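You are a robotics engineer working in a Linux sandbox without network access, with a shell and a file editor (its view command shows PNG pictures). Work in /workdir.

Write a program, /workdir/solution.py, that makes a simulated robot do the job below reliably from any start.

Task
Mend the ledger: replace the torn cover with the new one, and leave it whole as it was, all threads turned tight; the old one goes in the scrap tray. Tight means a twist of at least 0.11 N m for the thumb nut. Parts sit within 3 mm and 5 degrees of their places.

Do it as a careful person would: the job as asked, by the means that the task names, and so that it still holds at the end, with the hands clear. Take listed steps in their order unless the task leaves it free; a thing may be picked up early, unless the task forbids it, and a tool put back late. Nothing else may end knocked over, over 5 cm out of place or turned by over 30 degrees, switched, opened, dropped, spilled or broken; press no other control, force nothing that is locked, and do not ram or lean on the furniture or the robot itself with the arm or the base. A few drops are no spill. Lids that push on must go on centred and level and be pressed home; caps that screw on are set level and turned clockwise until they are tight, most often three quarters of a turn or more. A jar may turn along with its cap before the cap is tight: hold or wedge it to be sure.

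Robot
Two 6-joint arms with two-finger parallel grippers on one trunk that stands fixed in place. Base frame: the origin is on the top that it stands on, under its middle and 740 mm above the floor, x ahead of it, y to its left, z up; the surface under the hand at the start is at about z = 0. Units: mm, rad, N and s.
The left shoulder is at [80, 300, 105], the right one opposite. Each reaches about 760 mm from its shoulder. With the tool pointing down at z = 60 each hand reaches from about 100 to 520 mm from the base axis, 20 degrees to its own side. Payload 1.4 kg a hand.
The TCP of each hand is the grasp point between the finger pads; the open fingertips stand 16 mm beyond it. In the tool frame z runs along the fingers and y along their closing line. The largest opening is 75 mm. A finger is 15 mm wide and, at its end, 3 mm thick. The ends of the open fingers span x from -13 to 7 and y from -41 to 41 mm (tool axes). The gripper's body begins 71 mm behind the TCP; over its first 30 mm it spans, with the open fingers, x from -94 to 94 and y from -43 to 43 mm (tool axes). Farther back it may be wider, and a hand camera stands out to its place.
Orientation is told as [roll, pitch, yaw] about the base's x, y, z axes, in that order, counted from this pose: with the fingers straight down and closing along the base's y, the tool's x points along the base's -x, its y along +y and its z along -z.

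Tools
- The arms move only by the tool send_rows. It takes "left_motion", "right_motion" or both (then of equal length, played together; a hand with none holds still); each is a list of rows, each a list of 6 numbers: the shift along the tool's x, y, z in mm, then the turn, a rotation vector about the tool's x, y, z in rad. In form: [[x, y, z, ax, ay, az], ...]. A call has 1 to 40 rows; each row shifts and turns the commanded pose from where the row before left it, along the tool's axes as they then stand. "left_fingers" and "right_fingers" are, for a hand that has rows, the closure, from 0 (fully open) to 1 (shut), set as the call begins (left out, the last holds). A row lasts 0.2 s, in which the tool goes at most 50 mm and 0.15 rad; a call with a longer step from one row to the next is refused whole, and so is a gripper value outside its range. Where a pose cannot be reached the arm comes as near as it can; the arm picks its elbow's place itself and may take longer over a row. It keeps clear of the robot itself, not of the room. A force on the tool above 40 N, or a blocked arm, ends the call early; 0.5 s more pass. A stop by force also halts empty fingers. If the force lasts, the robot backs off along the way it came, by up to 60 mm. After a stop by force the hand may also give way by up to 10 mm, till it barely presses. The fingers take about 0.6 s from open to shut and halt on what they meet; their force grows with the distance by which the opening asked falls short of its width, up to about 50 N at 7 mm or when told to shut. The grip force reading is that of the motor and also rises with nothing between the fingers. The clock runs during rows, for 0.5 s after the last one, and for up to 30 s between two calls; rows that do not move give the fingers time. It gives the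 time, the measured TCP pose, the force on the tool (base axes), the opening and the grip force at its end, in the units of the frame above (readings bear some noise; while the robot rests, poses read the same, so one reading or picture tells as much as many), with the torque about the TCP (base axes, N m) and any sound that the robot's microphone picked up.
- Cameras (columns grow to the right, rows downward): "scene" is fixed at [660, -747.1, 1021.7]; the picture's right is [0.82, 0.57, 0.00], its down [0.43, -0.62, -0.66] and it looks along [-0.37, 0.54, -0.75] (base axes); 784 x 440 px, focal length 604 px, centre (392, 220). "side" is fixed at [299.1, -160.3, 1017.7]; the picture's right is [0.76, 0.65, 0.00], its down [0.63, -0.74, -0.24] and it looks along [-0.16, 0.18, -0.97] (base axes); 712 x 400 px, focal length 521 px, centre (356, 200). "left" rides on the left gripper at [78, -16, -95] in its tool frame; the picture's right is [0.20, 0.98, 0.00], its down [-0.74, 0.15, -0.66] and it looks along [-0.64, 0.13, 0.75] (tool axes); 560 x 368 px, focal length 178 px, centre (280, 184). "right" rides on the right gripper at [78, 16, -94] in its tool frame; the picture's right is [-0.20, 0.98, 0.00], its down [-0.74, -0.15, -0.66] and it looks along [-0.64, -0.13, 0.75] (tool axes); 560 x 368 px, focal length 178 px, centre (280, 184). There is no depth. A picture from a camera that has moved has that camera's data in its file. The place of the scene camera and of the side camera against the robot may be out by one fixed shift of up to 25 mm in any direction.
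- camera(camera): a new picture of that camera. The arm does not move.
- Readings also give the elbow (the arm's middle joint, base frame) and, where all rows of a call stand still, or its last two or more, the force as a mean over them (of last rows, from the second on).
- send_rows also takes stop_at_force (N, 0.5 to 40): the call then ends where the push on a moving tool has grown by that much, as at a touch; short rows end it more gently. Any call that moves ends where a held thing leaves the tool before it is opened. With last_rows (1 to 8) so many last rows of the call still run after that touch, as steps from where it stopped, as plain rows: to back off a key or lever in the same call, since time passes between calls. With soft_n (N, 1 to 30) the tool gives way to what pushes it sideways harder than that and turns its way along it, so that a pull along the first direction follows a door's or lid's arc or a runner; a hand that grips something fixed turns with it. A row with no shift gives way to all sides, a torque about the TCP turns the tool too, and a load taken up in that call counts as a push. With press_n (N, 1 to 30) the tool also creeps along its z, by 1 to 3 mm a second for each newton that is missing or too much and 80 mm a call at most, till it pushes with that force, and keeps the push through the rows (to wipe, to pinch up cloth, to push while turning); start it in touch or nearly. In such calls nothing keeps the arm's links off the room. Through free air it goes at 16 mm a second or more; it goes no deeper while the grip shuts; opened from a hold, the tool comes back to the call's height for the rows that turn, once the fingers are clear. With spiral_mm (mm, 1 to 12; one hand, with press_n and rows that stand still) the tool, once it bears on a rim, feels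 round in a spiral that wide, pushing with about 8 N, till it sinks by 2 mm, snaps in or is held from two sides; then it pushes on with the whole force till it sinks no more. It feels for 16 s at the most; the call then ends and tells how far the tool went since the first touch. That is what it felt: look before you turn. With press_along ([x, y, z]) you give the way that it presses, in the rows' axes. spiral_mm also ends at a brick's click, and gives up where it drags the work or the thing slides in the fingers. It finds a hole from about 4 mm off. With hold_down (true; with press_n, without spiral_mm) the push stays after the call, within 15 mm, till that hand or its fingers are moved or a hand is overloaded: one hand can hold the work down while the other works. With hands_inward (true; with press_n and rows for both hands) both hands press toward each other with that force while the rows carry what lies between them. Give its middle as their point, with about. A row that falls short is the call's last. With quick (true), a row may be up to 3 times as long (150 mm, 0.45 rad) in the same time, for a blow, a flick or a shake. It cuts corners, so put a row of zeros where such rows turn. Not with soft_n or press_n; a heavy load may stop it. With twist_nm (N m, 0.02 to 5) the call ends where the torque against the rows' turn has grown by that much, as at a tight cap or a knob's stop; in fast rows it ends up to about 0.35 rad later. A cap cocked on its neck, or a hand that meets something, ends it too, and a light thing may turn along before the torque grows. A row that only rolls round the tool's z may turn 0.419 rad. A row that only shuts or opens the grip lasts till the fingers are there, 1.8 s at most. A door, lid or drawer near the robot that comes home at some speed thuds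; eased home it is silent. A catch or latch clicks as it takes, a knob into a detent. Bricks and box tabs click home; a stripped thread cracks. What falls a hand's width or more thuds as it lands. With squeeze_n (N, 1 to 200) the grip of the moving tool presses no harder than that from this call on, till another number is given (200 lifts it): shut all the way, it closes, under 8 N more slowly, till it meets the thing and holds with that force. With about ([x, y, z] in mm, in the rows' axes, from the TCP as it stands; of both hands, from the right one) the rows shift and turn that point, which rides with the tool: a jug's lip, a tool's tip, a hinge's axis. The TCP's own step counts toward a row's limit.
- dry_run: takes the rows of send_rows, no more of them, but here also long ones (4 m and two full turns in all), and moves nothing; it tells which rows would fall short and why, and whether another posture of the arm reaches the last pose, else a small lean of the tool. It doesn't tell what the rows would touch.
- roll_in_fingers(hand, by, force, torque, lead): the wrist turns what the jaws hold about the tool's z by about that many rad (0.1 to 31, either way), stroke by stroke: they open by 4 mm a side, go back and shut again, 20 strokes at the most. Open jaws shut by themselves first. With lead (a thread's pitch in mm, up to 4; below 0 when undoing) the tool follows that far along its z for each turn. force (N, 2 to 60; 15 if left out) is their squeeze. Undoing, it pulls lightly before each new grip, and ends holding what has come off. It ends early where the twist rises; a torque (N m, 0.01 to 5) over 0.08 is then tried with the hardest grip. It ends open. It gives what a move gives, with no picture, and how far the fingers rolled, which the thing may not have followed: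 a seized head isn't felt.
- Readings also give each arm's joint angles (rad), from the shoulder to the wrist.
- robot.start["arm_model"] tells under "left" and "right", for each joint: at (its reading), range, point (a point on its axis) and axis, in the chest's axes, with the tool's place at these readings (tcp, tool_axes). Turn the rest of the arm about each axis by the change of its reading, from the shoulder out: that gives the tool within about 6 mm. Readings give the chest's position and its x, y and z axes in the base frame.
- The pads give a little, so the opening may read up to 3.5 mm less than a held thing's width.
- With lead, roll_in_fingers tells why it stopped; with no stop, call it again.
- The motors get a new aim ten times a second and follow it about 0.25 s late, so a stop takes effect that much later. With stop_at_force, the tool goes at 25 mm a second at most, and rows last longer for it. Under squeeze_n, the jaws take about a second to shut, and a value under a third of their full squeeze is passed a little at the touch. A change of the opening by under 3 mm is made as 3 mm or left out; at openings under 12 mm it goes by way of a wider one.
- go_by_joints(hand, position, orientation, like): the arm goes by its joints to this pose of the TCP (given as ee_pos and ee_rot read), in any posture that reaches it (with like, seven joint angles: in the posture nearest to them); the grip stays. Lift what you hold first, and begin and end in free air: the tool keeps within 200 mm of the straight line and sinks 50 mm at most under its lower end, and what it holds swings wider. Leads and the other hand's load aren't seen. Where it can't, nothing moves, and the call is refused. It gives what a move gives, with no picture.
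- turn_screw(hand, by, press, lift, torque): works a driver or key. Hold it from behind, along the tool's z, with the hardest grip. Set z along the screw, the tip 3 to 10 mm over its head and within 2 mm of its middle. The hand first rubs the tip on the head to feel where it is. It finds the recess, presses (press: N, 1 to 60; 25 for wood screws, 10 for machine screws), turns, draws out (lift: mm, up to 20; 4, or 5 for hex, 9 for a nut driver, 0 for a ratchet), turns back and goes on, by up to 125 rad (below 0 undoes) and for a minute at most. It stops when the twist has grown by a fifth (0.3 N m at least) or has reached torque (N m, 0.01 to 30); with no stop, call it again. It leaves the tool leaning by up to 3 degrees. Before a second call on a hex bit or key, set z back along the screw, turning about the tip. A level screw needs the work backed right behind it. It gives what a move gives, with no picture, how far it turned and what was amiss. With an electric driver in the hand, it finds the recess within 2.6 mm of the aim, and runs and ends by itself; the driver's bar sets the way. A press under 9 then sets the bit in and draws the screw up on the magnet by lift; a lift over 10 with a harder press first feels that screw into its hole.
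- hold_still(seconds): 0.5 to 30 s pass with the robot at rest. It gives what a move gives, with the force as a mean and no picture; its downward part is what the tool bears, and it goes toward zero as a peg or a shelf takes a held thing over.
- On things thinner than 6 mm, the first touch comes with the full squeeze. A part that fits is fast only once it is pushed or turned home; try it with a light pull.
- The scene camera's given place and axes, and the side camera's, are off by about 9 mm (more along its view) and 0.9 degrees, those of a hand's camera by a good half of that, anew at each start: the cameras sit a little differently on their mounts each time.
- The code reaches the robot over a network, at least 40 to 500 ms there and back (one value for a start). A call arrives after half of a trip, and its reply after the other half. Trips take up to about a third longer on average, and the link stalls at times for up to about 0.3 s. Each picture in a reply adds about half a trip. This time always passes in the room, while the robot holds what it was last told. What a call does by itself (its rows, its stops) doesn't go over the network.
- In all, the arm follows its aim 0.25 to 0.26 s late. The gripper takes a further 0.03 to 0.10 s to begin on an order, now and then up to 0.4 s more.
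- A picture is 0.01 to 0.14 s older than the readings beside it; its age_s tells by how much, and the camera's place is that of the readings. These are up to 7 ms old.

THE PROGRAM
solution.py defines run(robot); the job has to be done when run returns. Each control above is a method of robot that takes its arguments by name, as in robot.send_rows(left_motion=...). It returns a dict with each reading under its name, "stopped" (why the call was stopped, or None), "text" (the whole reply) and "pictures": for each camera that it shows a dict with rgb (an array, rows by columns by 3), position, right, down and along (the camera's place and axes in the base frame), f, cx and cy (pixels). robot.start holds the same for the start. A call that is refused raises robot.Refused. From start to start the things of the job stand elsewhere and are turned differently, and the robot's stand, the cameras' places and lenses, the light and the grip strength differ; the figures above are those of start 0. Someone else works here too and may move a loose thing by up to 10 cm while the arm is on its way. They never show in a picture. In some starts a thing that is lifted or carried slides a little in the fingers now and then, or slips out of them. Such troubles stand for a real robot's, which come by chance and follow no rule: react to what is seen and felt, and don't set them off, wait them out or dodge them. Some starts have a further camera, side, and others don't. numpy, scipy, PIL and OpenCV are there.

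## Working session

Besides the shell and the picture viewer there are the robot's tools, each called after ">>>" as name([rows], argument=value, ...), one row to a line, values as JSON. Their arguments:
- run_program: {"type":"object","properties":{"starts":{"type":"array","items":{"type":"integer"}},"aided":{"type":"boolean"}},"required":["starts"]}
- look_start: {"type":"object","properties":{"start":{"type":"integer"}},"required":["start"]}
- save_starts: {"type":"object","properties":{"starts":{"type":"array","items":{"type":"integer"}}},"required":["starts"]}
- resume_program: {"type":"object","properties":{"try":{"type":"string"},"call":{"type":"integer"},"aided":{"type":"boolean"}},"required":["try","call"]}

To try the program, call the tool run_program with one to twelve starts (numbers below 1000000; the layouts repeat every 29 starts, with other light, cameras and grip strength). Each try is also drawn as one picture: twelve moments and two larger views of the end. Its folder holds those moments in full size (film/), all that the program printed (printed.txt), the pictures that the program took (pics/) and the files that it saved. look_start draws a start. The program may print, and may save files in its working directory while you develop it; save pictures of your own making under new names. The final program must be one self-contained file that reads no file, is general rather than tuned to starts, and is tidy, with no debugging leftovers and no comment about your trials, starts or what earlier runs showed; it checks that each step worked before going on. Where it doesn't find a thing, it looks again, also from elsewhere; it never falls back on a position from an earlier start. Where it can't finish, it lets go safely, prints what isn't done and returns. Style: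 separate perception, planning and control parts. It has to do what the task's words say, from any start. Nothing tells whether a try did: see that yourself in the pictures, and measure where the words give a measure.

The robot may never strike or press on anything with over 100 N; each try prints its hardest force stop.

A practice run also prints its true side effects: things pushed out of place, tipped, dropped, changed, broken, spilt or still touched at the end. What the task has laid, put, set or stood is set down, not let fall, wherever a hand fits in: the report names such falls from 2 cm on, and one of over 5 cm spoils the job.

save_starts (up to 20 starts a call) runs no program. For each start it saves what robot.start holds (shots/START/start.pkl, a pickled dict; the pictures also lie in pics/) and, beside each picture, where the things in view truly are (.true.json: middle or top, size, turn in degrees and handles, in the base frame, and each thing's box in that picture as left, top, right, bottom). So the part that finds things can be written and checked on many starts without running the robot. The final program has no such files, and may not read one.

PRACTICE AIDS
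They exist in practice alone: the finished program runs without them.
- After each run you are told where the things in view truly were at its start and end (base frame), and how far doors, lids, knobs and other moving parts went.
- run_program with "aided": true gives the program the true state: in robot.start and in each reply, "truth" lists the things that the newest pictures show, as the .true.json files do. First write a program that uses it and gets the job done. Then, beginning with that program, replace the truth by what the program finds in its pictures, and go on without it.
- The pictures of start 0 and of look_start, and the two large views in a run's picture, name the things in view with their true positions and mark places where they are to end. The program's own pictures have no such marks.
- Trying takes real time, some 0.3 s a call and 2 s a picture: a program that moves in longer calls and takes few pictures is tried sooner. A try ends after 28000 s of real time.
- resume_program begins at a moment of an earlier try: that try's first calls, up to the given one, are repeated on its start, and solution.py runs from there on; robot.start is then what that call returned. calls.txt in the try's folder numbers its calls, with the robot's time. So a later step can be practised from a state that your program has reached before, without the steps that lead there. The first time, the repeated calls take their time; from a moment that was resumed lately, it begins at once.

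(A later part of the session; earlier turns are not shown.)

```bash
cd /workdir; wc -l src/*.py; cat src/g_world.py
```

```text
   104 src/a_geometry.py
    87 src/b_kinematics.py
   244 src/c_things.py
   220 src/d_edges.py
   112 src/e_search.py
   127 src/f_calibration.py
   221 src/g_world.py
   370 src/h_planning.py
   311 src/i_control.py
   503 src/j_task.py
  2299 total


# =====================================================================================
# Perception, fourth part: keeping track of the things
# =====================================================================================

class View(Picture):
    """A hand camera's picture, placed by the joint angles at which it was taken."""

    def __init__(self, data, side, angles, opening, calibration):
        super().__init__(data)
        self.side, self.angles, self.calibration = side, angles, calibration
        self.place()
        for body in hand_bodies(opening):
            self.hide(apply(inverse(calibration.mount(side)), body))

    def place(self):
        self.pose = self.calibration.tool(self.side, self.angles) @ self.calibration.mount(self.side)

    def masked(self, bodies):
        """A copy of the view, placed anew, with these bodies masked as well."""
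        self.place()
        view = copy.copy(self)
        view.hidden = self.hidden.copy()
        for body in bodies:
            view.hide(apply(inverse(view.pose), body), grow=1)
        return view


class World:
    """What is known of the table and of the things on it."""

    def __init__(self, calibration):
        self.calibration = calibration
        self.torn, self.new = make_cover(torn=True), make_cover(torn=False)
        self.ledger, self.tray = make_ledger(), make_tray()
        self.nuts = [make_nut() for _ in POSTS]
        self.plan = Plan(5.0)
        self.robot_solids = robot_solids([chain.foot for chain in calibration.chains.values()])
        self.green = np.zeros(self.plan.shape, bool)
        self.lain = ndimage.binary_dilation(sum(map(self.plan.footprint, self.robot_solids)), iterations=7)
        self.nut_heights = [NUT_SEAT, NUT_SEAT]     # at each post; None while it has no nut
        self.note_on_ledger(self.torn)

    @property
    def cover(self):
        """The cover that sits on the posts."""
        return self.new if self.new.on_ledger else self.torn

    def post_place(self, post):
        return apply(self.ledger.pose, POSTS[post])

    def is_scrapped(self):
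        """Whether the torn cover lies flat within the tray's walls."""
        if self.torn.pose is None or self.torn.astray or abs(self.torn.level - TRAY_FLOOR) > 1:
            return False
        corners = np.vstack(self.torn.boxes(inverse(self.tray.pose) @ self.torn.pose))
        return bool((np.abs(corners[:, :2]) < TRAY_HALF + 3).all())

    def note_on_ledger(self, cover):
        dress_cover(cover, self.nut_heights)
        cover.level, cover.astray = PAGES_HEIGHT, False

    def note_nut(self, post, height):
        self.nut_heights[post] = height
        self.note_on_ledger(self.cover)

    def note_fall(self, thing):
        """Books a thing that left the hand as lying on whatever is under it."""
        heights = self.terrain(thing).heights[self.plan.cells(apply(thing.pose, thing.underside()))]
        thing.level = min(float(np.median(heights)), NUT_SEAT)
        thing.pose = flattened(thing.pose, thing.level)

    def placed(self):
        things = [self.torn, self.new, self.ledger, self.tray] + self.nuts
        return [thing for thing in things if thing.pose is not None]

    def solids(self, *without):
        return [box for thing in self.placed() if thing not in without for box in thing.boxes(thing.pose)]

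    def note_table(self, view):
        view.place()
        self.green |= self.plan.tinted(view, 0.0, ["green"])[0] > 0

    def terrain(self, *without):
        """The terrain without these things. Once the table is mapped, what lies on it adds to the map."""
        for thing in self.placed() if self.green.any() else []:
            if not thing.astray:
                self.lain |= ndimage.binary_dilation(self.plan.footprint(np.vstack(thing.boxes(thing.pose))))
        return Terrain(self.plan, self.green, self.lain, self.robot_solids + self.solids(*without))

    def sight(self, view, thing, loaded=False):
        """Finds the thing in the view, where it was or wherever its colour shows, and notes its pose.

        A loaded arm sags more than the calibration knows, so nothing is learnt from its views.
        """
        view = view.masked(self.in_the_way(thing))
        best = self.fit_nut(view, thing) if thing in self.nuts else self.best_fit(view, thing, loaded)
        if best is None:
            return False
        is_clear = best.matched > 60 and best.share > 0.85 and best.is_firm and best.range < 440
        if is_clear and thing in (self.torn, self.new) and not (loaded or thing.astray):
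            self.learn(view, thing, best)
        pose = view.pose @ best.pose
        thing.pose = pose if thing.astray else flattened(pose, thing.level)
        if thing.on_ledger:
            self.ledger.pose = flattened(pose, 0)
        return True

    def best_fit(self, view, thing, loaded=False):
        def merit(fit):
            is_turned = thing.pose is not None and (view.pose @ fit.pose)[:3, 0] @ thing.pose[:3, 0] < 0
            return fit.merit * (0.85 if is_turned else 1.0)

        fits = [] if thing.pose is None else [self.fit(view, thing, thing.pose, 3, loaded)]
        if fits and self.bears_out(fits[0], view, thing):
            return fits[0]
        turns = [0, np.pi]
        if thing in self.nuts:
            turns = np.arange(6 if thing.is_on_side else 1) * np.pi / 6
        changes = [flat_pose(0, 0, 0, turn) for turn in turns]
        if thing is self.tray:
            changes = [shift(x, y) for x in (-14, 0, 14) for y in (-14, 0, 14)]
        fits += [self.fit(view, thing, place @ change, 15, loaded)
                 for place in rough_places(view, thing, thing.level) for change in changes]
        return max((fit for fit in fits if self.is_credible(fit, view, thing)), key=merit, default=None)

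    def fit_nut(self, view, nut):
        """The best fit of a nut, which also tells which way up it lies; or None."""
        was = copy.copy(nut)
        for is_on_side in (True, False) if nut.astray or nut.is_on_side else (False,):
            dress_nut(nut, is_on_side)
            fit = self.best_fit(view, nut)
            if fit is not None:
                nut.is_upright = not (is_on_side or shows_hole(view, fit.pose))
                if is_on_side and self.is_turned_round(view, nut, fit):
                    fit.pose = fit.pose @ flat_pose(0, 0, 0, np.pi)
                return fit
        vars(nut).update(vars(was))
        return None

    def is_turned_round(self, view, nut, fit):
        """Whether the x of a lying nut's fit points away from its hole: as seen, or else as known."""
        centre = fit.pose @ shift(z=NUT_RADIUS)
        eye = inverse(centre)[:3, 3]
        if abs(eye[0]) < 0.35 * np.linalg.norm(eye):
            return nut.pose is not None and (view.pose @ centre)[:3, 0] @ nut.pose[:3, 0] < 0
        facing_up = centre @ make_pose(turn=(0, np.sign(eye[0]) * np.pi / 2, 0)) @ shift(z=-NUT_HEIGHT / 2)
        return shows_hole(view, facing_up) != (eye[0] > 0)

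    def fit(self, view, thing, guess, leeway, loaded):
        doubt = self.calibration.doubt(view.side, view.angles, guess)
        spread = 1.5 * doubt + (leeway, leeway, 0, 0, 0, leeway / 100)
        if loaded:
            spread += (0, 0, 1.0, 0.003, 0.003, 0)
        if thing.astray:
            slant = 0 if thing in self.nuts else 0.15
            spread += (leeway, leeway, 20, slant, slant, 0)
        stage = 0 if spread[:3].max() > 7 else 1
        return fit_outline(thing.outline, view, inverse(view.pose) @ guess, spread, stage)

    def in_the_way(self, thing):
        """The corners of those solids of other things that stand higher than this one lies."""
        return [box for box in self.solids(thing) if box[:, 2].max() > thing.level + thing.face + 1]

    def bears_out(self, fit, view, thing):
        """Whether a fit leaves no doubt that the thing is where it was."""
        if fit.share > 0.9 and self.is_credible(fit, view, thing):
            return True
        return (fit.share > 0.86 and fit.matched > 0.7 * thing.least_edges and not thing.astray
                and distance(view.pose @ fit.pose, thing.pose) < 5)

    def is_credible(self, fit, view, thing):
        """It takes most of the edges; no nut is where the other one is, and nothing is in the air."""
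        pose = view.pose @ fit.pose
        least_share = 0.65 if thing.astray and fit.matched > 80 else 0.8
        if fit.matched < thing.least_edges or fit.share < least_share or fit.range > 490 or not fit.is_firm:
            return False
        taken = [nut.pose for nut in self.nuts if nut is not thing and nut.pose is not None]
        if thing in self.nuts and any(distance(pose, other) < 18 for other in taken):
            return False
        return not thing.astray or -8 < pose[2, 3] < POST_HEIGHT + 8

    def learn(self, view, cover, fit):
        """Hands a sighting to the calibration; a cover that has moved becomes a new landmark."""
        seen = view.pose @ fit.pose
        if cover.landmark is not None:
            miss = twist_of(inverse(self.calibration.landmarks[cover.landmark]) @ seen)
            limit = 4 * self.calibration.doubt(view.side, view.angles, seen) + 2
            if (np.abs(miss[:2]) > limit[:2]).any() or abs(miss[5]) > 0.15:
                cover.landmark = None
        if cover.landmark is None:
            cover.landmark = self.calibration.new_landmark(flattened(seen, cover.level))
        self.calibration.add(view.side, view.angles, fit, cover.landmark)
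        view.place()

    def sight_held(self, view, thing, hold):
        """The pose in the tool's axes of a thing that is in the hand, or None; it is then masked."""
        mount, seen = self.calibration.mount(view.side), None
        outline, least_share = thing.outline, 0.62
        spreads = [(2, 4, 3, 0.04, 0.04, 0.01), (6, 12, 20, 0.15, 0.25, 0.02)]
        if thing in self.nuts:
            outline, least_share = held_nut_outline(), 0.74
            spreads = [] if thing.is_on_side else [(1, 0.3, 2.5, 1e-3, 0.05, 1e-3)]
        for stage, spread in zip((1, 0), spreads):
            fit = fit_outline(outline, view, inverse(mount) @ hold, spread, stage)
            if fit.share > least_share and fit.matched > 0.7 * thing.least_edges:
                seen = hold = mount @ fit.pose
                break
        for box in thing.boxes(inverse(mount) @ hold):
            view.hide(box, grow=3)
        return seen

    def sight_nut_on_post(self, view, post):
        """The height of the underside of the nut on this post, or None if none is seen there."""
        view.place()
        fits = [fit_outline(nut_outline(), view,
                            inverse(view.pose) @ shift(*self.post_place(post)[:2], height),
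                            (0.5, 0.5, 4, 0.004, 0.004, 1e-3), 1) for height in (NUT_SEAT, NUT_FREE)]
        fit = max(fits, key=lambda fit: fit.merit)
        return (view.pose @ fit.pose)[2, 3] if fit.share > 0.7 and fit.matched > 7 else None
```

```bash
cd /workdir; cat src/j_task.py
```

```text
# =====================================================================================
# The job
# =====================================================================================

class Hands:
    """The two arms with their cameras: going somewhere, finding a thing, carrying it."""

    def __init__(self, robot):
        self.robot = robot
        chains = {side: Chain(robot.start, side) for side in ("left", "right")}
        self.calibration = Calibration(robot.start, chains)
        self.world = World(self.calibration)
        self.arms = {side: Arm(robot, side, self.world) for side in chains}
        self.reaches = [arm.reach for arm in self.arms.values()]
        self.is_surveyed = False
        self.practised = set()

    def survey(self):
        """Maps the table, finds the big things, and learns from them where the hands truly are."""
        world, views = self.world, []
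        for side in self.arms:
            fingers = fit_outline(fingers_outline(side), Picture(self.robot.start["pictures"][side]),
                                  inverse(self.calibration.mount(side)), (4.5, 2.7, 4.5) + (0.005,) * 3)
            if fingers.share > 0.6:
                self.calibration.add(side, None, fingers)
        for arm in self.arms.values():
            for pose in survey_poses(arm.reach):
                self.travel(arm, pose)
                views.append(arm.view())
                for cover in (world.torn, world.new):
                    world.sight(views[-1], cover)
            self.park(arm)
        for view in views:
            world.note_table(view)
            if view.side == "left" or world.tray.pose is None:
                world.sight(view, world.tray)
        for thing in (world.torn, world.new, world.tray):
            if thing.pose is None:
                self.find(thing)
        self.is_surveyed = True

    def use(self, side):
        """The arm of this side, once the other one is out of its way."""
        for arm in self.arms.values():
            if arm.side != side:
                self.park(arm)
        return self.arms[side]

    def park(self, arm):
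        if not arm.is_parked:
            self.travel(arm, arm.reach.home)
            arm.is_parked = True

    def rise(self, arm, z=HOVER):
        angles = highest_over(arm.reach, arm.pose, z) if arm.pose[2, 3] < z - 6 else None
        if angles is not None:
            arm.glide([self.calibration.tool(arm.side, angles)], stride=10)

    def travel(self, arm, goal, opening=None):
        self.rise(arm)
        if arm.was_stopped and arm.pose[2, 3] > 65:
            arm.reset_command()
        poses = route(arm.reach, arm.angles, goal, self.world.terrain(), max(arm.opening, opening or 0))
        if poses is None:
            raise Trouble(f"the {arm.side} hand has no clear way to {goal[:3, 3].round()}")
        arm.trim = np.zeros(6)
        arm.glide(poses, stride=35, opening=opening)

    def look(self, arm, thing):
        view = arm.view()
        is_seen = self.world.sight(view, thing)
        self.world.note_table(view)
        return is_seen

    def inspect(self, thing, point, sides=None, views=1):
        """Goes to look at a place till the thing has been seen so many times."""
        seen = 0
        nearest = min(self.reaches, key=lambda reach: np.linalg.norm(reach.chain.foot - point))
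        for side in sides or [nearest.side]:
            arm = self.use(side)
            for tries, pose in enumerate(viewing_poses(arm.reach, point, self.world.terrain())):
                try:
                    self.travel(arm, pose)
                except Trouble:
                    continue
                seen += self.look(arm, thing)
                if seen >= views or tries - seen >= 1:
                    break
        return seen > 0

    def find(self, thing):
        """Looks where the thing was, then where the fixed cameras show its colour, then everywhere."""
        if thing.pose is not None and self.inspect(thing, thing.pose[:3, 3]):
            return
        for arm in self.arms.values():
            self.park(arm)
        for camera in self.robot.start["pictures"].keys() & {"scene", "side"}:
            picture = Picture(self.robot.camera(camera=camera)["pictures"][camera])
            for place in rough_places(picture, thing, thing.level, count=3):
                if self.world.terrain().is_open(place[:3, 3]) and self.inspect(thing, place[:3, 3]):
                    return
        for side in self.arms:
            arm = self.use(side)
            for pose in survey_poses(arm.reach):
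                self.travel(arm, pose)
                if self.look(arm, thing):
                    self.inspect(thing, thing.pose[:3, 3])
                    return
        raise Trouble(f"the {thing.name} is nowhere to be seen")

    def practise(self, side, cover):
        """Before an arm first touches anything, it looks at a cover from several sides."""
        if side not in self.practised:
            if not self.inspect(cover, apply(cover.pose, (30, 0, 0)), [side], views=5):
                self.find(cover)
            self.practised.add(side)

    def close_in(self, arm, thing, grip_for, opening):
        """Brings the open fingers round a thing, looking on the way whether it is still there."""
        def check(leeway):
            aim = grip_for()
            if not self.look(arm, thing) or distance(aim, grip_for()) > leeway:
                raise Trouble(f"the {thing.name} is not where it was")
            return distance(aim, grip_for())

        self.travel(arm, hover_over(arm.reach, grip_for()), opening)
        if arm.pose[2, 3] > grip_for()[2, 3] + 34:
            arm.glide([shift(z=26) @ grip_for()], stride=12)
        if check(25) > 3:
            arm.glide([shift(z=22) @ grip_for()], stride=10)
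        arm.glide([shift(z=7) @ grip_for()], stride=6)
        if not thing.is_on_side:        # the hand's shadow now hides a lying nut's bright band
            check(4)
        arm.settle(shift(z=3.5) @ grip_for(), 1.0, 4)
        arm.follow([grip_for()], stride=2, rest=1)
        if arm.pose[2, 3] > grip_for()[2, 3] + 2:
            arm.feel(shift(z=-2) @ grip_for(), 4)

    def pick(self, arm, thing, grip_for, opening, squeeze):
        self.close_in(arm, thing, grip_for, opening)
        if not arm.shut(squeeze):
            raise Trouble(f"the fingers did not close on the {thing.name}")
        if thing in self.world.nuts and not thing.is_on_side:
            thing.pose = flat_pose(*thing.pose[:3, 3], tool_yaw(arm.pose))
        hold = inverse(arm.pose) @ thing.pose
        if thing in self.world.nuts:
            hold[1, 3] = 0
        elif not thing.astray:
            thing.refuge = thing.pose @ shift(-26 if thing.on_ledger else 0)
        arm.take(thing, hold)

    def carry(self, arm, goal):
        """Lifts the held thing and takes it low over the table to above the goal."""
        def path():
            for least_ease in (Reach.STRICT, Reach.LENIENT, 2 * Reach.LENIENT):
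                poses = carry_path(arm.reach, arm.held, arm.hold, start, goal, terrain, least_ease)
                if poses is not None:
                    return poses
            raise Trouble(f"there is no way to carry the {arm.held.name}")

        start, terrain = arm.pose @ arm.hold, self.world.terrain()
        start = flattened(start, start[2, 3])
        arm.trim = np.zeros(6)
        arm.glide([shift(z=3) @ path()[0]], stride=4)
        arm.check_hold()
        poses = path()
        arm.settle(poses[0], 2.5, 2)
        arm.glide(poses, stride=20)
        return arm.check_hold()

    def approach(self, arm, target, place_for):
        """Carries the held thing to a place by its target, and finds the target anew from there."""
        for _ in range(3):
            before = target.pose
            if not self.world.sight(self.carry(arm, place_for()), target, arm.held not in self.world.nuts):
                break
            if distance(before, target.pose) < 20:
                return
        raise Trouble(f"the {target.name} is not where it was")

    def set_down(self, arm, goal, opening):
        """Lowers the held thing till it bears on what is at the goal's height, and leaves it there."""
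        tool = goal @ inverse(arm.hold)
        if arm.pose[2, 3] > tool[2, 3] + 16 and arm.feel(shift(z=8) @ tool, 9, stride=5):
            raise Trouble(f"something is in the way of the {arm.held.name}")
        arm.settle(shift(z=6) @ tool, 2.0, 3)
        for _ in range(2):
            arm.feel(shift(z=-5) @ tool, 4)
            if arm.pose[2, 3] < tool[2, 3] + 2:
                break
        thing = arm.let_go()
        thing.level = goal[2, 3]
        thing.pose = flattened(thing.pose, thing.level)
        arm.open(opening)
        self.rise(arm)
        if not self.look(arm, thing):
            thing.astray = True
            raise Trouble(f"the {thing.name} does not lie as it was put")

    def put_aside(self, arm, taker=None):
        """Puts a held cover back, or a held nut where the taker's hand can get it or roll it over."""
        def suits(pose):
            if thing.is_upright:
                return next(nut_grips((taker or arm).reach, pose, terrain, 0.12), None) is not None
            return any(plan_tipping(reach, pose, thing.is_on_side, terrain, 5) for reach in self.reaches)

        world, thing, terrain = self.world, arm.held, self.world.terrain()
        goal = thing.refuge
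        if thing in world.nuts:
            goal = nut_rest(arm.reach, thing, arm.hold, arm.pose @ arm.hold, terrain, world.new.pose[:2, 3], suits)
        if goal is None:
            raise Trouble(f"there is no room for the {thing.name}")
        self.carry(arm, goal)
        self.set_down(arm, goal, 42)

    def clear_hands(self):
        """Leaves both hands empty, open and lifted; what one holds is first set down."""
        for arm in self.arms.values():
            if arm.held is not None:
                try:
                    self.put_aside(arm)
                except Trouble as trouble:
                    print(trouble)
            if arm.held is not None:
                arm.feel(shift(z=-(arm.pose @ arm.hold)[2, 3] - 4) @ arm.pose, 6)
                arm.let_go(astray=True)
            if not arm.is_parked:
                arm.open(max(42, arm.opening))
                self.rise(arm)
        for thing in self.world.placed():
            if thing.astray:
                self.world.note_fall(thing)


class Job(Hands):
    """Mending the ledger. Each step starts from what is known now, so it can be tried again."""

    def __init__(self, robot):
        super().__init__(robot)
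        self.tight, self.crossed = set(), set()     # posts
        self.false_starts = Counter()
        self.is_checked = False

    def turner_at(self, post):
        sweep = plan_sweep(self.reaches, self.world.cover, post, self.world.terrain())
        if sweep is None:
            raise Trouble("no hand has room to turn the nut")
        if sweep.side not in self.practised:
            self.practise(sweep.side, self.world.cover)
            return self.turner_at(post)
        return NutTurner(self.use(sweep.side), post, sweep)

    def reach_round_nut(self, post):
        """Puts the open fingers round the nut on this post."""
        turner = self.turner_at(post)
        self.close_in(turner.arm, self.world.cover, lambda: turner.grip(turner.sweep.view), NUT_OPENING)
        turner.arm.trim = np.zeros(6)
        if turner.look() is None and not turner.arm.shut(turner.SQUEEZE):
            nut = self.world.nuts[post]
            nut.pose, nut.astray = shift(*self.world.post_place(post)), True
            self.world.note_nut(post, None)
            raise Trouble("the nut is not on its post")
        return turner

    def take_nut_off(self, post):
        turner = self.reach_round_nut(post)
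        turner.undo()
        self.crossed.discard(post)
        self.put_aside(turner.arm)

    def pick_nut(self, nut, arms):
        """Picks a loose nut up with the first of these arms that can; gives that arm."""
        terrain = self.world.terrain(nut)
        for ground, least_ease, arm in itertools.product((terrain, terrain.tight()), (0.05, Reach.LENIENT), arms):
            for grip in nut_grips(arm.reach, nut.pose, ground, least_ease, nut.is_on_side):
                if can_get_to(arm.reach, grip, self.world.terrain()):
                    self.practise(arm.side, self.world.new)
                    self.pick(self.use(arm.side), nut, lambda: down_pose(
                        nut.pose[:3, 3] + (0, 0, NUT_GRIP), tool_yaw(grip)), NUT_OPENING, 30)
                    return arm
        raise Trouble("no hand can take the thumb nut")

    def recover_nut(self, post):
        """Takes a nut that has fallen to a good place on the table, and turns it the right way up."""
        world, nut = self.world, self.world.nuts[post]
        if nut.is_upright and np.linalg.norm(nut.pose[:2, 3] - world.post_place(post)[:2]) < 6:
            nut.pose, nut.astray = None, False
            return world.note_nut(post, NUT_FREE)
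        for arm in [] if nut.astray else self.arms.values():
            tipping = plan_tipping(arm.reach, nut.pose, nut.is_on_side, world.terrain(nut).tight(), 2)
            if tipping is not None:
                self.practise(arm.side, world.new)
                return self.tip_nut(self.use(arm.side), nut, *tipping)
        self.put_aside(self.pick_nut(nut, self.arms.values()))

    def tip_nut(self, arm, nut, yaw, first_pitch, last_pitch):
        """Turns a nut in the fingers' tips till it falls onto its side, or from there onto its hole."""
        def grip(height, pitch):
            return pitched_grip(nut.pose[:3, 3] + (0, 0, height), yaw, pitch)

        way = yaw if last_pitch > first_pitch else yaw + np.pi
        middle = NUT_RADIUS if nut.is_on_side else NUT_HEIGHT / 2
        self.close_in(arm, nut, lambda: grip(middle, first_pitch), NUT_OPENING)
        if nut.is_on_side and heading(way) @ nut.pose[:3, 0] < 0:
            raise Trouble("the thumb nut has its hole on the other side")
        nut.astray = True
        if not arm.shut(20):
            raise Trouble("the fingers did not close on the thumb nut")
        arm.glide([grip(20, pitch) for pitch in np.linspace(first_pitch, last_pitch, 10)], stride=5)
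        arm.settle(grip(NUT_RADIUS + 3.5, last_pitch), 1.2, 4)
        arm.feel(grip(NUT_RADIUS - 1, last_pitch), 3)
        arm.open(30)
        arm.trim = np.zeros(6)
        arm.glide([grip(45, pitch) for pitch in np.linspace(last_pitch, 0, 6)], stride=8, opening=NUT_OPENING)
        nut.pose, nut.astray = flat_pose(*nut.pose[:3, 3], way) @ shift(5), False
        dress_nut(nut, not nut.is_on_side)
        self.rise(arm)
        if not self.look(arm, nut):
            nut.astray = True
            raise Trouble("the thumb nut did not fall as it should")

    def bring_cover(self, cover, goals):
        """Picks the cover up with a hand that can take it to one of the goals; gives that arm and move.

        If need be, the other hand first sets it down within this one's reach.
        """
        for _ in range(5):
            move = plan_cover_move(self.reaches, cover, goals, self.world.terrain(cover))
            if move is None:
                raise Trouble(f"no hand can bring the {cover.name} to its place")
            if move.side not in self.practised:
                self.practise(move.side, cover)
                continue
            arm = self.use(move.side)
            self.pick(arm, cover, lambda: cover.pose @ move.grip, 46, 45)
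            dress_cover(cover)
            if move.is_last:
                return arm, move
            self.carry(arm, move.goal)
            self.set_down(arm, move.goal, 40)
        raise Trouble(f"the {cover.name} gets no nearer to its place")

    def scrap_torn_cover(self):
        world = self.world

        def goals():
            return [world.tray.pose @ flat_pose(0, 0, TRAY_FLOOR, turn) @ shift(x=-4) for turn in (0, np.pi)]

        def goal():
            return min(goals(), key=lambda goal: abs(wrap(yaw_of(goal) - yaw_of(move.goal))))

        self.find(world.tray)
        arm, move = self.bring_cover(world.torn, goals())
        self.approach(arm, world.tray, lambda: peek_pose(arm.held, goal(), move.grip, world.terrain()))
        arm.glide([flattened(goal(), TRAY_HEIGHT + CLEARANCE) @ inverse(arm.hold)], stride=12)
        self.set_down(arm, goal(), 36)
        if not world.is_scrapped():
            raise Trouble("the torn cover does not lie in the tray")

    def fit_new_cover(self):
        world, cover = self.world, self.world.new

        def goal():
            return flattened(world.ledger.pose, PAGES_HEIGHT)

        self.find(world.ledger)
        arm, move = self.bring_cover(cover, [goal()])
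        for _ in range(3):
            self.approach(arm, world.ledger, lambda: peek_pose(arm.held, goal(), move.grip, world.terrain()))
            if self.seat_cover(arm):
                break
        else:
            raise Trouble("the new cover does not go onto the posts")
        arm.let_go().pose = goal()
        world.note_on_ledger(cover)
        arm.open(40)
        self.rise(arm)
        if not (self.look(arm, cover) or self.inspect(cover, cover.pose[:3, 3], [arm.side])):
            dress_cover(cover)
            cover.astray = True
            raise Trouble("the new cover does not lie flat on the pages")

    def seat_cover(self, arm):
        """Lowers the held cover and rubs it home over the posts and their ledges; tells whether it got there."""
        def tool_at(z, x=0.0, y=0.0, turn=0.0):
            return (flattened(self.world.ledger.pose, z) @ flat_pose(BAR_MIDDLE + x, y, 0, turn)
                    @ shift(-BAR_MIDDLE) @ inverse(hold))

        hold = arm.hold
        arm.glide([tool_at(POST_HEIGHT + 10), tool_at(POST_HEIGHT + 6)], stride=8)
        arm.check_hold()
        hold, centre = arm.hold, np.zeros(3)
        arm.settle(tool_at(POST_HEIGHT + 3), 0.5, 8)
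        arm.follow([tool_at(POST_HEIGHT - 10)], stride=1.5, rest=1)
        for count in range(12):
            cover = inverse(self.world.ledger.pose) @ arm.pose @ arm.hold
            holes = apply(cover, POSTS)
            if holes[:, 2].max() > POST_HEIGHT - 2.5:
                if count >= 5:
                    break
                centre -= 0.7 * np.r_[(holes - POSTS).mean(0)[:2], yaw_of(cover)]
            is_home = holes[:, 2].max() < PAGES_HEIGHT + 2.5
            strokes = centre + rubbing_strokes(count) * (0.4 if is_home else 1.0)
            arm.follow([tool_at(holes[:, 2].mean() - 11, *stroke) for stroke in strokes], stride=2.8, rest=1)
            if is_home:
                return True
            arm.check_hold()
        return False

    def put_nut_on(self, post):
        world, turner = self.world, self.turner_at(post)
        arm, sweep = turner.arm, turner.sweep
        picker = self.pick_nut(world.nuts[post], sorted(self.arms.values(), key=lambda other: other is not arm))
        if picker is not arm:
            return self.put_aside(picker, taker=arm)
        self.approach(arm, world.new, lambda: flat_pose(*world.post_place(post)[:2], POST_HEIGHT + 16, sweep.view))
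        if not turner.start_thread(self.false_starts[post]):
            self.false_starts[post] += 1
            raise Trouble("the nut does not take on its thread")
        self.tighten_nut(post, turner)

    def tighten_nut(self, post, turner=None):
        turner = turner or self.reach_round_nut(post)
        is_seated = turner.tighten()
        (self.tight if is_seated else self.crossed).add(post)
        self.rise(turner.arm)
        if not is_seated:
            raise Trouble("the nut has jammed above its seat")

    def check_work(self):
        for thing in (self.world.tray, self.world.torn, self.world.new):
            self.find(thing)
        self.is_checked = self.world.is_scrapped()

    def next_step(self):
        """The step that is due, its arguments and the things that it relies on; None at the end."""
        world = self.world
        if not self.is_surveyed:
            return self.survey, (), []
        for post, nut in enumerate(world.nuts):
            if nut.astray or not nut.is_upright:
                return self.recover_nut, (post,), [nut]
        for post, height in enumerate(world.nut_heights):
            if height is not None and (world.torn.on_ledger or post in self.crossed):
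                return self.take_nut_off, (post,), [world.cover]
        if not world.is_scrapped():
            return self.scrap_torn_cover, (), [world.torn]
        if not world.new.on_ledger:
            return self.fit_new_cover, (), [world.new]
        for post, height in enumerate(world.nut_heights):
            if height is None:
                return self.put_nut_on, (post,), [world.new, world.nuts[post]]
            if post not in self.tight:
                return self.tighten_nut, (post,), [world.new]
        return None if self.is_checked else (self.check_work, (), [])

    def left_undone(self):
        world = self.world
        parts = (("the torn cover is not in the scrap tray", world.is_scrapped()),
                 ("the new cover is not on the ledger", world.new.on_ledger),
                 ("the thumb nuts are not both tight on the new cover", len(self.tight) == len(POSTS)))
        return [part for part, is_done in parts if not is_done]

    def mend(self):
        """Does step after step. After a trouble it clears the hands and finds the things anew."""
        attempts, is_in_doubt = Counter(), False
        while max(attempts.values(), default=0) < 9:
            name = "clear_hands"
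            try:
                if is_in_doubt:
                    self.clear_hands()
                if self.next_step() is None:
                    break
                step, arguments, things = self.next_step()
                name = step.__name__, arguments
                for thing in things if is_in_doubt else []:
                    self.find(thing)
                is_in_doubt = False
                step(*arguments)
            except Trouble as trouble:
                print(trouble)
                is_in_doubt = True
            attempts[name] += 1

    def finish(self):
        try:
            self.clear_hands()
            for arm in self.arms.values():
                self.park(arm)
        except Trouble as trouble:
            print(trouble)
        undone = self.left_undone()
        print("Not done: " + "; ".join(undone) if undone else "The ledger is mended.")


def run(robot):
    job = Job(robot)
    try:
        job.mend()
    finally:
        job.finish()
```

```bash
cd /workdir; cat src/i_control.py
```

```text
# =====================================================================================
# Control
# =====================================================================================

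class Trouble(Exception):
    """A step did not work; whoever catches this may look again and try anew."""


class Arm:
    """Moves one arm by true poses, and keeps what its readings tell."""

    BACKLASH = np.radians([0.12, 0.03, 0.0, 0.0, 0.045, 0.05])

    def __init__(self, robot, side, world):
        self.robot, self.side, self.world, self.calibration = robot, side, world, world.calibration
        self.chain, self.reach = self.calibration.chains[side], Reach(side, self.calibration)
        self.command = read_pose(robot.start, side)
        self.stated_mount = inverse(self.command) @ Picture(robot.start["pictures"][side]).pose
        self.motors = self.chain.solve(self.command, self.chain.zero)
        self.slack, self.trim = np.zeros(6), np.zeros(6)
        self.held = None
        self.hold = self.first_hold = None      # the held thing in the tool's axes: now, and as taken
        self.is_parked, self.was_stopped = False, False
        self.note(robot.start)

    def note_pose(self, read, guess):
        motors = self.chain.solve(read, guess)
        if motors is not None:
            self.slack = np.clip(self.slack + motors - self.motors, -self.BACKLASH, self.BACKLASH)
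            self.motors = motors
        self.read, self.angles = read, self.motors - self.slack

    def note(self, reply):
        self.joints = list(reply[self.side + "_joint angles"])
        self.note_pose(read_pose(reply, self.side), np.array(self.joints)[Chain.JOINTS])
        self.opening = reply[self.side + "_gripper_width"]
        self.force = np.array(reply.get(self.side + "_mean force", reply[self.side + "_contact_force"]))
        self.moment = np.array(reply[self.side + "_moment"])

    @property
    def pose(self):
        return self.calibration.tool(self.side, self.angles)

    def view(self):
        data = self.robot.camera(camera=self.side)["pictures"][self.side]
        self.note_pose(Picture(data).pose @ inverse(self.stated_mount), self.motors)
        return View(data, self.side, self.angles, self.opening, self.calibration)

    def command_for(self, pose):
        angles = self.calibration.angles(self.side, pose)
        if angles is None:
            raise Trouble(f"the {self.side} arm does not reach {pose[:3, 3].round()}")
        return self.chain.forward(np.clip(angles + self.trim, *(self.chain.limits + (0.004, -0.004)).T))

    def send(self, commands, stride=25.0, wait=0, rest=0, opening=None, **options):
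        """Plays rows through these commanded poses; tells whether something stopped them."""
        poses, pace = [self.command] * (wait + 1), 0.36 if options.get("quick") else 0.145
        for command in commands:
            first, step = poses[-1], twist_of(inverse(poses[-1]) @ command)
            count = int(max(np.linalg.norm(step[:3]) / stride, np.linalg.norm(step[3:]) / pace)) + 1
            poses += [blend(first, command, (k + 1) / count) for k in range(count)]
        poses += [poses[-1]] * rest
        if opening is not None:
            options[self.side + "_fingers"] = float(1 - opening / FULL_OPENING)
        self.is_parked = False
        return any(self.play(poses[first:first + 40], options) for first in range(1, len(poses), 40))

    def play(self, poses, options):
        """One call. The robot rounds each row, so the next one makes up for that."""
        rows, commands = [], [self.command]
        for pose in poses:
            step = twist_of(inverse(commands[-1]) @ pose)
            rows.append(step[:3].round(1).tolist() + step[3:].round(3).tolist())
            commands.append(commands[-1] @ make_pose(rows[-1][:3], rows[-1][3:]))
        try:
            reply = self.robot.send_rows(**{self.side + "_motion": rows}, **options)
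        except self.robot.Refused as refusal:
            raise Trouble(f"a move of the {self.side} arm was refused: {refusal}") from None
        self.note(reply)
        self.command = self.where_stopped(commands, reply["stopped"]) if reply["stopped"] else commands[-1]
        self.was_stopped |= bool(reply["stopped"])
        if self.held is not None and self.opening < 8:
            raise Trouble(f"the {self.let_go(astray=True).name} slipped from the {self.side} hand")
        return bool(reply["stopped"])

    def where_stopped(self, poses, reason):
        """A stop leaves the command at the tool, or on the rows' line as far as the tool got."""
        def miss(pose):
            return np.linalg.norm(twist_of(inverse(pose) @ self.read) * (1, 1, 1, 100, 100, 100))

        if "line" not in reason:
            return self.read.copy()
        return min((blend(a, b, share) for a, b in zip(poses, poses[1:])
                    for share in np.linspace(0, 1, 6)), key=miss)

    def follow(self, poses, **options):
        return self.send([self.command_for(pose) for pose in poses], **options)

    def glide(self, poses, **options):
        """Follows poses through free air and comes to rest."""
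        was_stopped = self.follow(poses, rest=2, **options)
        lag = twist_of(inverse(self.command) @ self.read)
        if was_stopped or np.linalg.norm(lag[:3]) > 32 or np.linalg.norm(lag[3:]) > 0.17:
            self.command, self.trim = self.read.copy(), np.zeros(6)
            raise Trouble(f"the {self.side} arm did not get where it was sent")

    def reset_command(self):
        """In free air: makes the read pose the commanded one, whatever stops have made of that."""
        turn = Rotation.from_matrix((self.read @ POINT_DOWN)[:3, :3]).as_euler("xyz")
        try:
            reply = self.robot.go_by_joints(hand=self.side, position=self.read[:3, 3].tolist(),
                                            orientation=turn.tolist(), like=self.joints)
        except self.robot.Refused:
            return
        self.command, self.trim, self.was_stopped = self.read.copy(), np.zeros(6), False
        self.note(reply)

    def miss(self, pose):
        return twist_of(inverse(pose) @ self.pose)

    def settle(self, pose, tolerance=0.7, tries=5):
        """Trims the command till the tool rests at the pose, for the joints lag behind it."""
        for _ in range(tries):
            miss = self.miss(pose)
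            if np.linalg.norm(miss[:3]) < tolerance and np.linalg.norm(miss[3:]) < tolerance / 90:
                break
            commanded = self.chain.solve(self.command, self.motors)
            self.trim = np.clip(commanded - self.angles, -0.06, 0.06)
            self.follow([pose], stride=3, rest=1)

    def shut(self, squeeze):
        """Shuts the fingers; tells whether they met something as wide as a nut or a cover's bar."""
        self.send([], rest=6, opening=0, squeeze_n=squeeze)
        return 9 < self.opening < 30

    def open(self, opening):
        self.send([], rest=4, opening=opening)

    def take(self, thing, hold):
        self.held, self.hold, self.first_hold = thing, hold, hold
        thing.pose, thing.landmark, thing.astray = None, None, False

    def check_hold(self):
        """Looks how the held thing sits in the hand; gives the view with the thing masked."""
        view = self.view()
        guess = self.first_hold if self.held in self.world.nuts else self.hold
        seen = self.world.sight_held(view, self.held, guess)
        if seen is not None:
            self.hold = seen
        return view

    def let_go(self, astray=False):
        """Books the held thing as lying where it is now."""
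        thing, self.held = self.held, None
        thing.pose, thing.astray = self.pose @ self.hold, astray
        return thing

    def feel(self, pose, force, stride=2.0):
        """Goes slowly toward a pose; tells whether it met something on the way."""
        return self.follow([pose], stride=stride, stop_at_force=force)


class NutTurner:
    """One hand that turns the nut on one post, stroke by stroke, and keeps count of its height."""

    SQUEEZE, HARDEST = 40, 200
    GUARD = 0.11                # a stroke ends where the twist grows by so many N m
    AIM, PROOF = 0.20, 0.15     # N m beyond the friction: what is tried for, and what counts as tight

    def __init__(self, arm, post, sweep):
        self.arm, self.world, self.post, self.sweep = arm, arm.world, post, sweep
        self.most_strokes = int(2 * (NUT_FREE - NUT_SEAT) / THREAD_LEAD / (sweep.high - sweep.low))
        self.frictions = []     # the twists read at the ends of free clockwise strokes
        self.droop = 0.0        # how far under its command the tool comes to rest

    @property
    def height(self):
        height = self.world.nut_heights[self.post]
        return NUT_FREE if height is None else height

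    @property
    def yaw(self):
        middle = (self.sweep.low + self.sweep.high) / 2
        return middle + wrap(tool_yaw(self.arm.pose) - middle)

    def grip(self, yaw, lift=0.0):
        """The tool's pose with the nut between the fingers, whose tips stay clear of the cover's bar."""
        x, y, _ = self.world.post_place(self.post)
        if self.arm.held:
            return down_pose((x, y, self.height + lift), yaw) @ make_pose(-self.arm.hold[:3, 3])
        return down_pose((x, y, max(self.height, NUT_SEAT + 2.5) + NUT_GRIP + lift), yaw)

    def note_height(self, height):
        self.world.note_nut(self.post, float(np.clip(height, NUT_SEAT, NUT_FREE)))

    def yaws_to(self, yaw, pace):
        return np.linspace(self.yaw, yaw, int(abs(yaw - self.yaw) / pace) + 2)[1:]

    def check_centred(self):
        if np.linalg.norm(self.arm.miss(self.grip(self.yaw))[:2]) > 7:
            raise Trouble("the hand was pushed off the nut's middle")

    def swing(self, yaw):
        """Opens the fingers and takes them round the nut to this yaw, a little above their grip."""
        poses = [self.grip(step, self.droop + 4) for step in (self.yaw, *self.yaws_to(yaw, 0.34))]
        self.arm.glide(poses + [self.grip(yaw, self.droop)], quick=True,
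                       wait=2 if self.arm.opening < 35 else 0, opening=NUT_OPENING)
        self.check_centred()

    def look(self):
        """Finds the ledger anew, for it creeps; gives the nut's height as seen, which corrects the count."""
        if abs(self.yaw - self.sweep.view) > 0.3 or self.arm.opening < 35:
            self.swing(self.sweep.view)
        view = self.arm.view()
        if not self.world.sight(view, self.world.cover):
            raise Trouble("the ledger is not where it was")
        seen = self.world.sight_nut_on_post(view, self.post)
        if seen is not None and abs(seen - self.height) > 2.5:
            self.note_height((seen + self.height) / 2)
        return seen

    def turn(self, yaw, press=0.0, is_guarded=True):
        """Grips the nut and turns it toward this yaw; tells whether a rising twist ended that."""
        arm, first = self.arm, self.yaw
        poses = [self.grip(step, (step - first) * THREAD_LEAD + self.droop - press)
                 for step in self.yaws_to(yaw, 0.14)]
        force = dict(squeeze_n=self.SQUEEZE, twist_nm=self.GUARD) if is_guarded else dict(squeeze_n=self.HARDEST)
        was_stopped = arm.follow(poses, wait=5 if arm.opening > 30 else 0, rest=1, opening=0, **force)
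        self.world.cover.landmark = None
        if not 19 < arm.opening < 28:
            raise Trouble("the fingers lost the nut")
        self.check_centred()
        rise = (self.yaw - first) * THREAD_LEAD
        if arm.held is None:
            self.droop = float(np.clip(self.droop + 0.6 * arm.miss(self.grip(self.yaw, rise))[2], -3, 5))
        self.note_height(self.height + rise)
        return was_stopped

    def comes_up(self):
        """Pulls lightly at the gripped nut; tells whether it came off its post."""
        arm, base, start = self.arm, self.arm.command, self.arm.pose[2, 3]
        for lift in range(5, 24, 3):
            arm.send([shift(z=lift) @ base], stride=2.5, rest=3)
            rise = arm.pose[2, 3] - start
            if arm.force[2] < (-3.5 if rise < 2.5 else -6):
                break
            if rise > 5:
                return True
        arm.send([base], stride=3)
        return False

    def undo(self):
        """Turns the nut off its thread, and ends with it lifted in the fingers."""
        is_tight = self.height < NUT_FREE - 0.2
        for count in range(self.most_strokes):
            if count % 3 == 2:
                self.look()
            self.swing(self.sweep.low)
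            is_stuck = self.turn(self.sweep.high, is_guarded=not is_tight)
            is_tight = is_stuck and self.height < NUT_SEAT + 3
            underside = np.clip(self.arm.pose[2, 3] - self.height, NUT_GRIP - 3, NUT_GRIP + 3)
            if (self.height > NUT_FREE - 1 or is_stuck and not is_tight) and self.comes_up():
                self.world.note_nut(self.post, None)
                self.arm.take(self.world.nuts[self.post], shift(z=underside) @ POINT_DOWN)
                return
        raise Trouble("the nut does not come off")

    def start_thread(self, attempt):
        """Rubs the held nut onto its post, wider at each attempt, and gives it a stroke; tells if it took."""
        arm, high = self.arm, self.sweep.high
        arm.glide([self.grip(step, 15) for step in self.yaws_to(high, 0.14)] + [self.grip(high, 7)], stride=4)
        self.world.sight(arm.check_hold(), self.world.cover)
        arm.settle(self.grip(high, 3), 0.4, 8)
        arm.follow([self.grip(high, -3)], stride=1, rest=1)
        strokes = rubbing_strokes(attempt) * min(0.7 + 0.2 * attempt, 1.1)
        arm.follow([shift(x, y) @ self.grip(high, -3) for x, y, _ in strokes], stride=2, rest=1)
        arm.trim = np.zeros(6)
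        self.turn(self.sweep.low, press=3)
        arm.follow([self.grip(self.yaw)], stride=2)
        if self.comes_up():
            self.world.note_nut(self.post, None)
            return False
        arm.held = None
        return True

    def tighten(self):
        """Turns the nut down till it bears the twist; tells whether that is on its seat."""
        for count in range(self.most_strokes):
            if count % 3 == 2:
                self.look()
            self.swing(self.sweep.high)
            if not self.turn(self.sweep.low + 0.3):
                self.frictions.append(self.arm.moment[2])
            elif self.wind_up() > self.PROOF:
                seen = self.look()
                return (self.height if seen is None else seen) < NUT_SEAT + 3.8
        raise Trouble("the nut does not get tight")

    def wind_up(self):
        """Turns on in small steps with the hardest grip; gives the twist that the nut has borne."""
        friction = max(0.02, np.median(self.frictions or [0.04]))
        self.arm.shut(self.HARDEST)
        twists, borne = [], 0.0
        while borne < self.AIM and len(twists) < 14 and self.yaw > self.sweep.low:
            self.arm.send([self.arm.command @ flat_pose(0, 0, 0, 0.025)], rest=2)
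            twists.append(self.arm.moment[2] - friction)
            if len(twists) >= 3:
                borne = max(borne, np.median(twists[-3:]))
        return float(borne)
```

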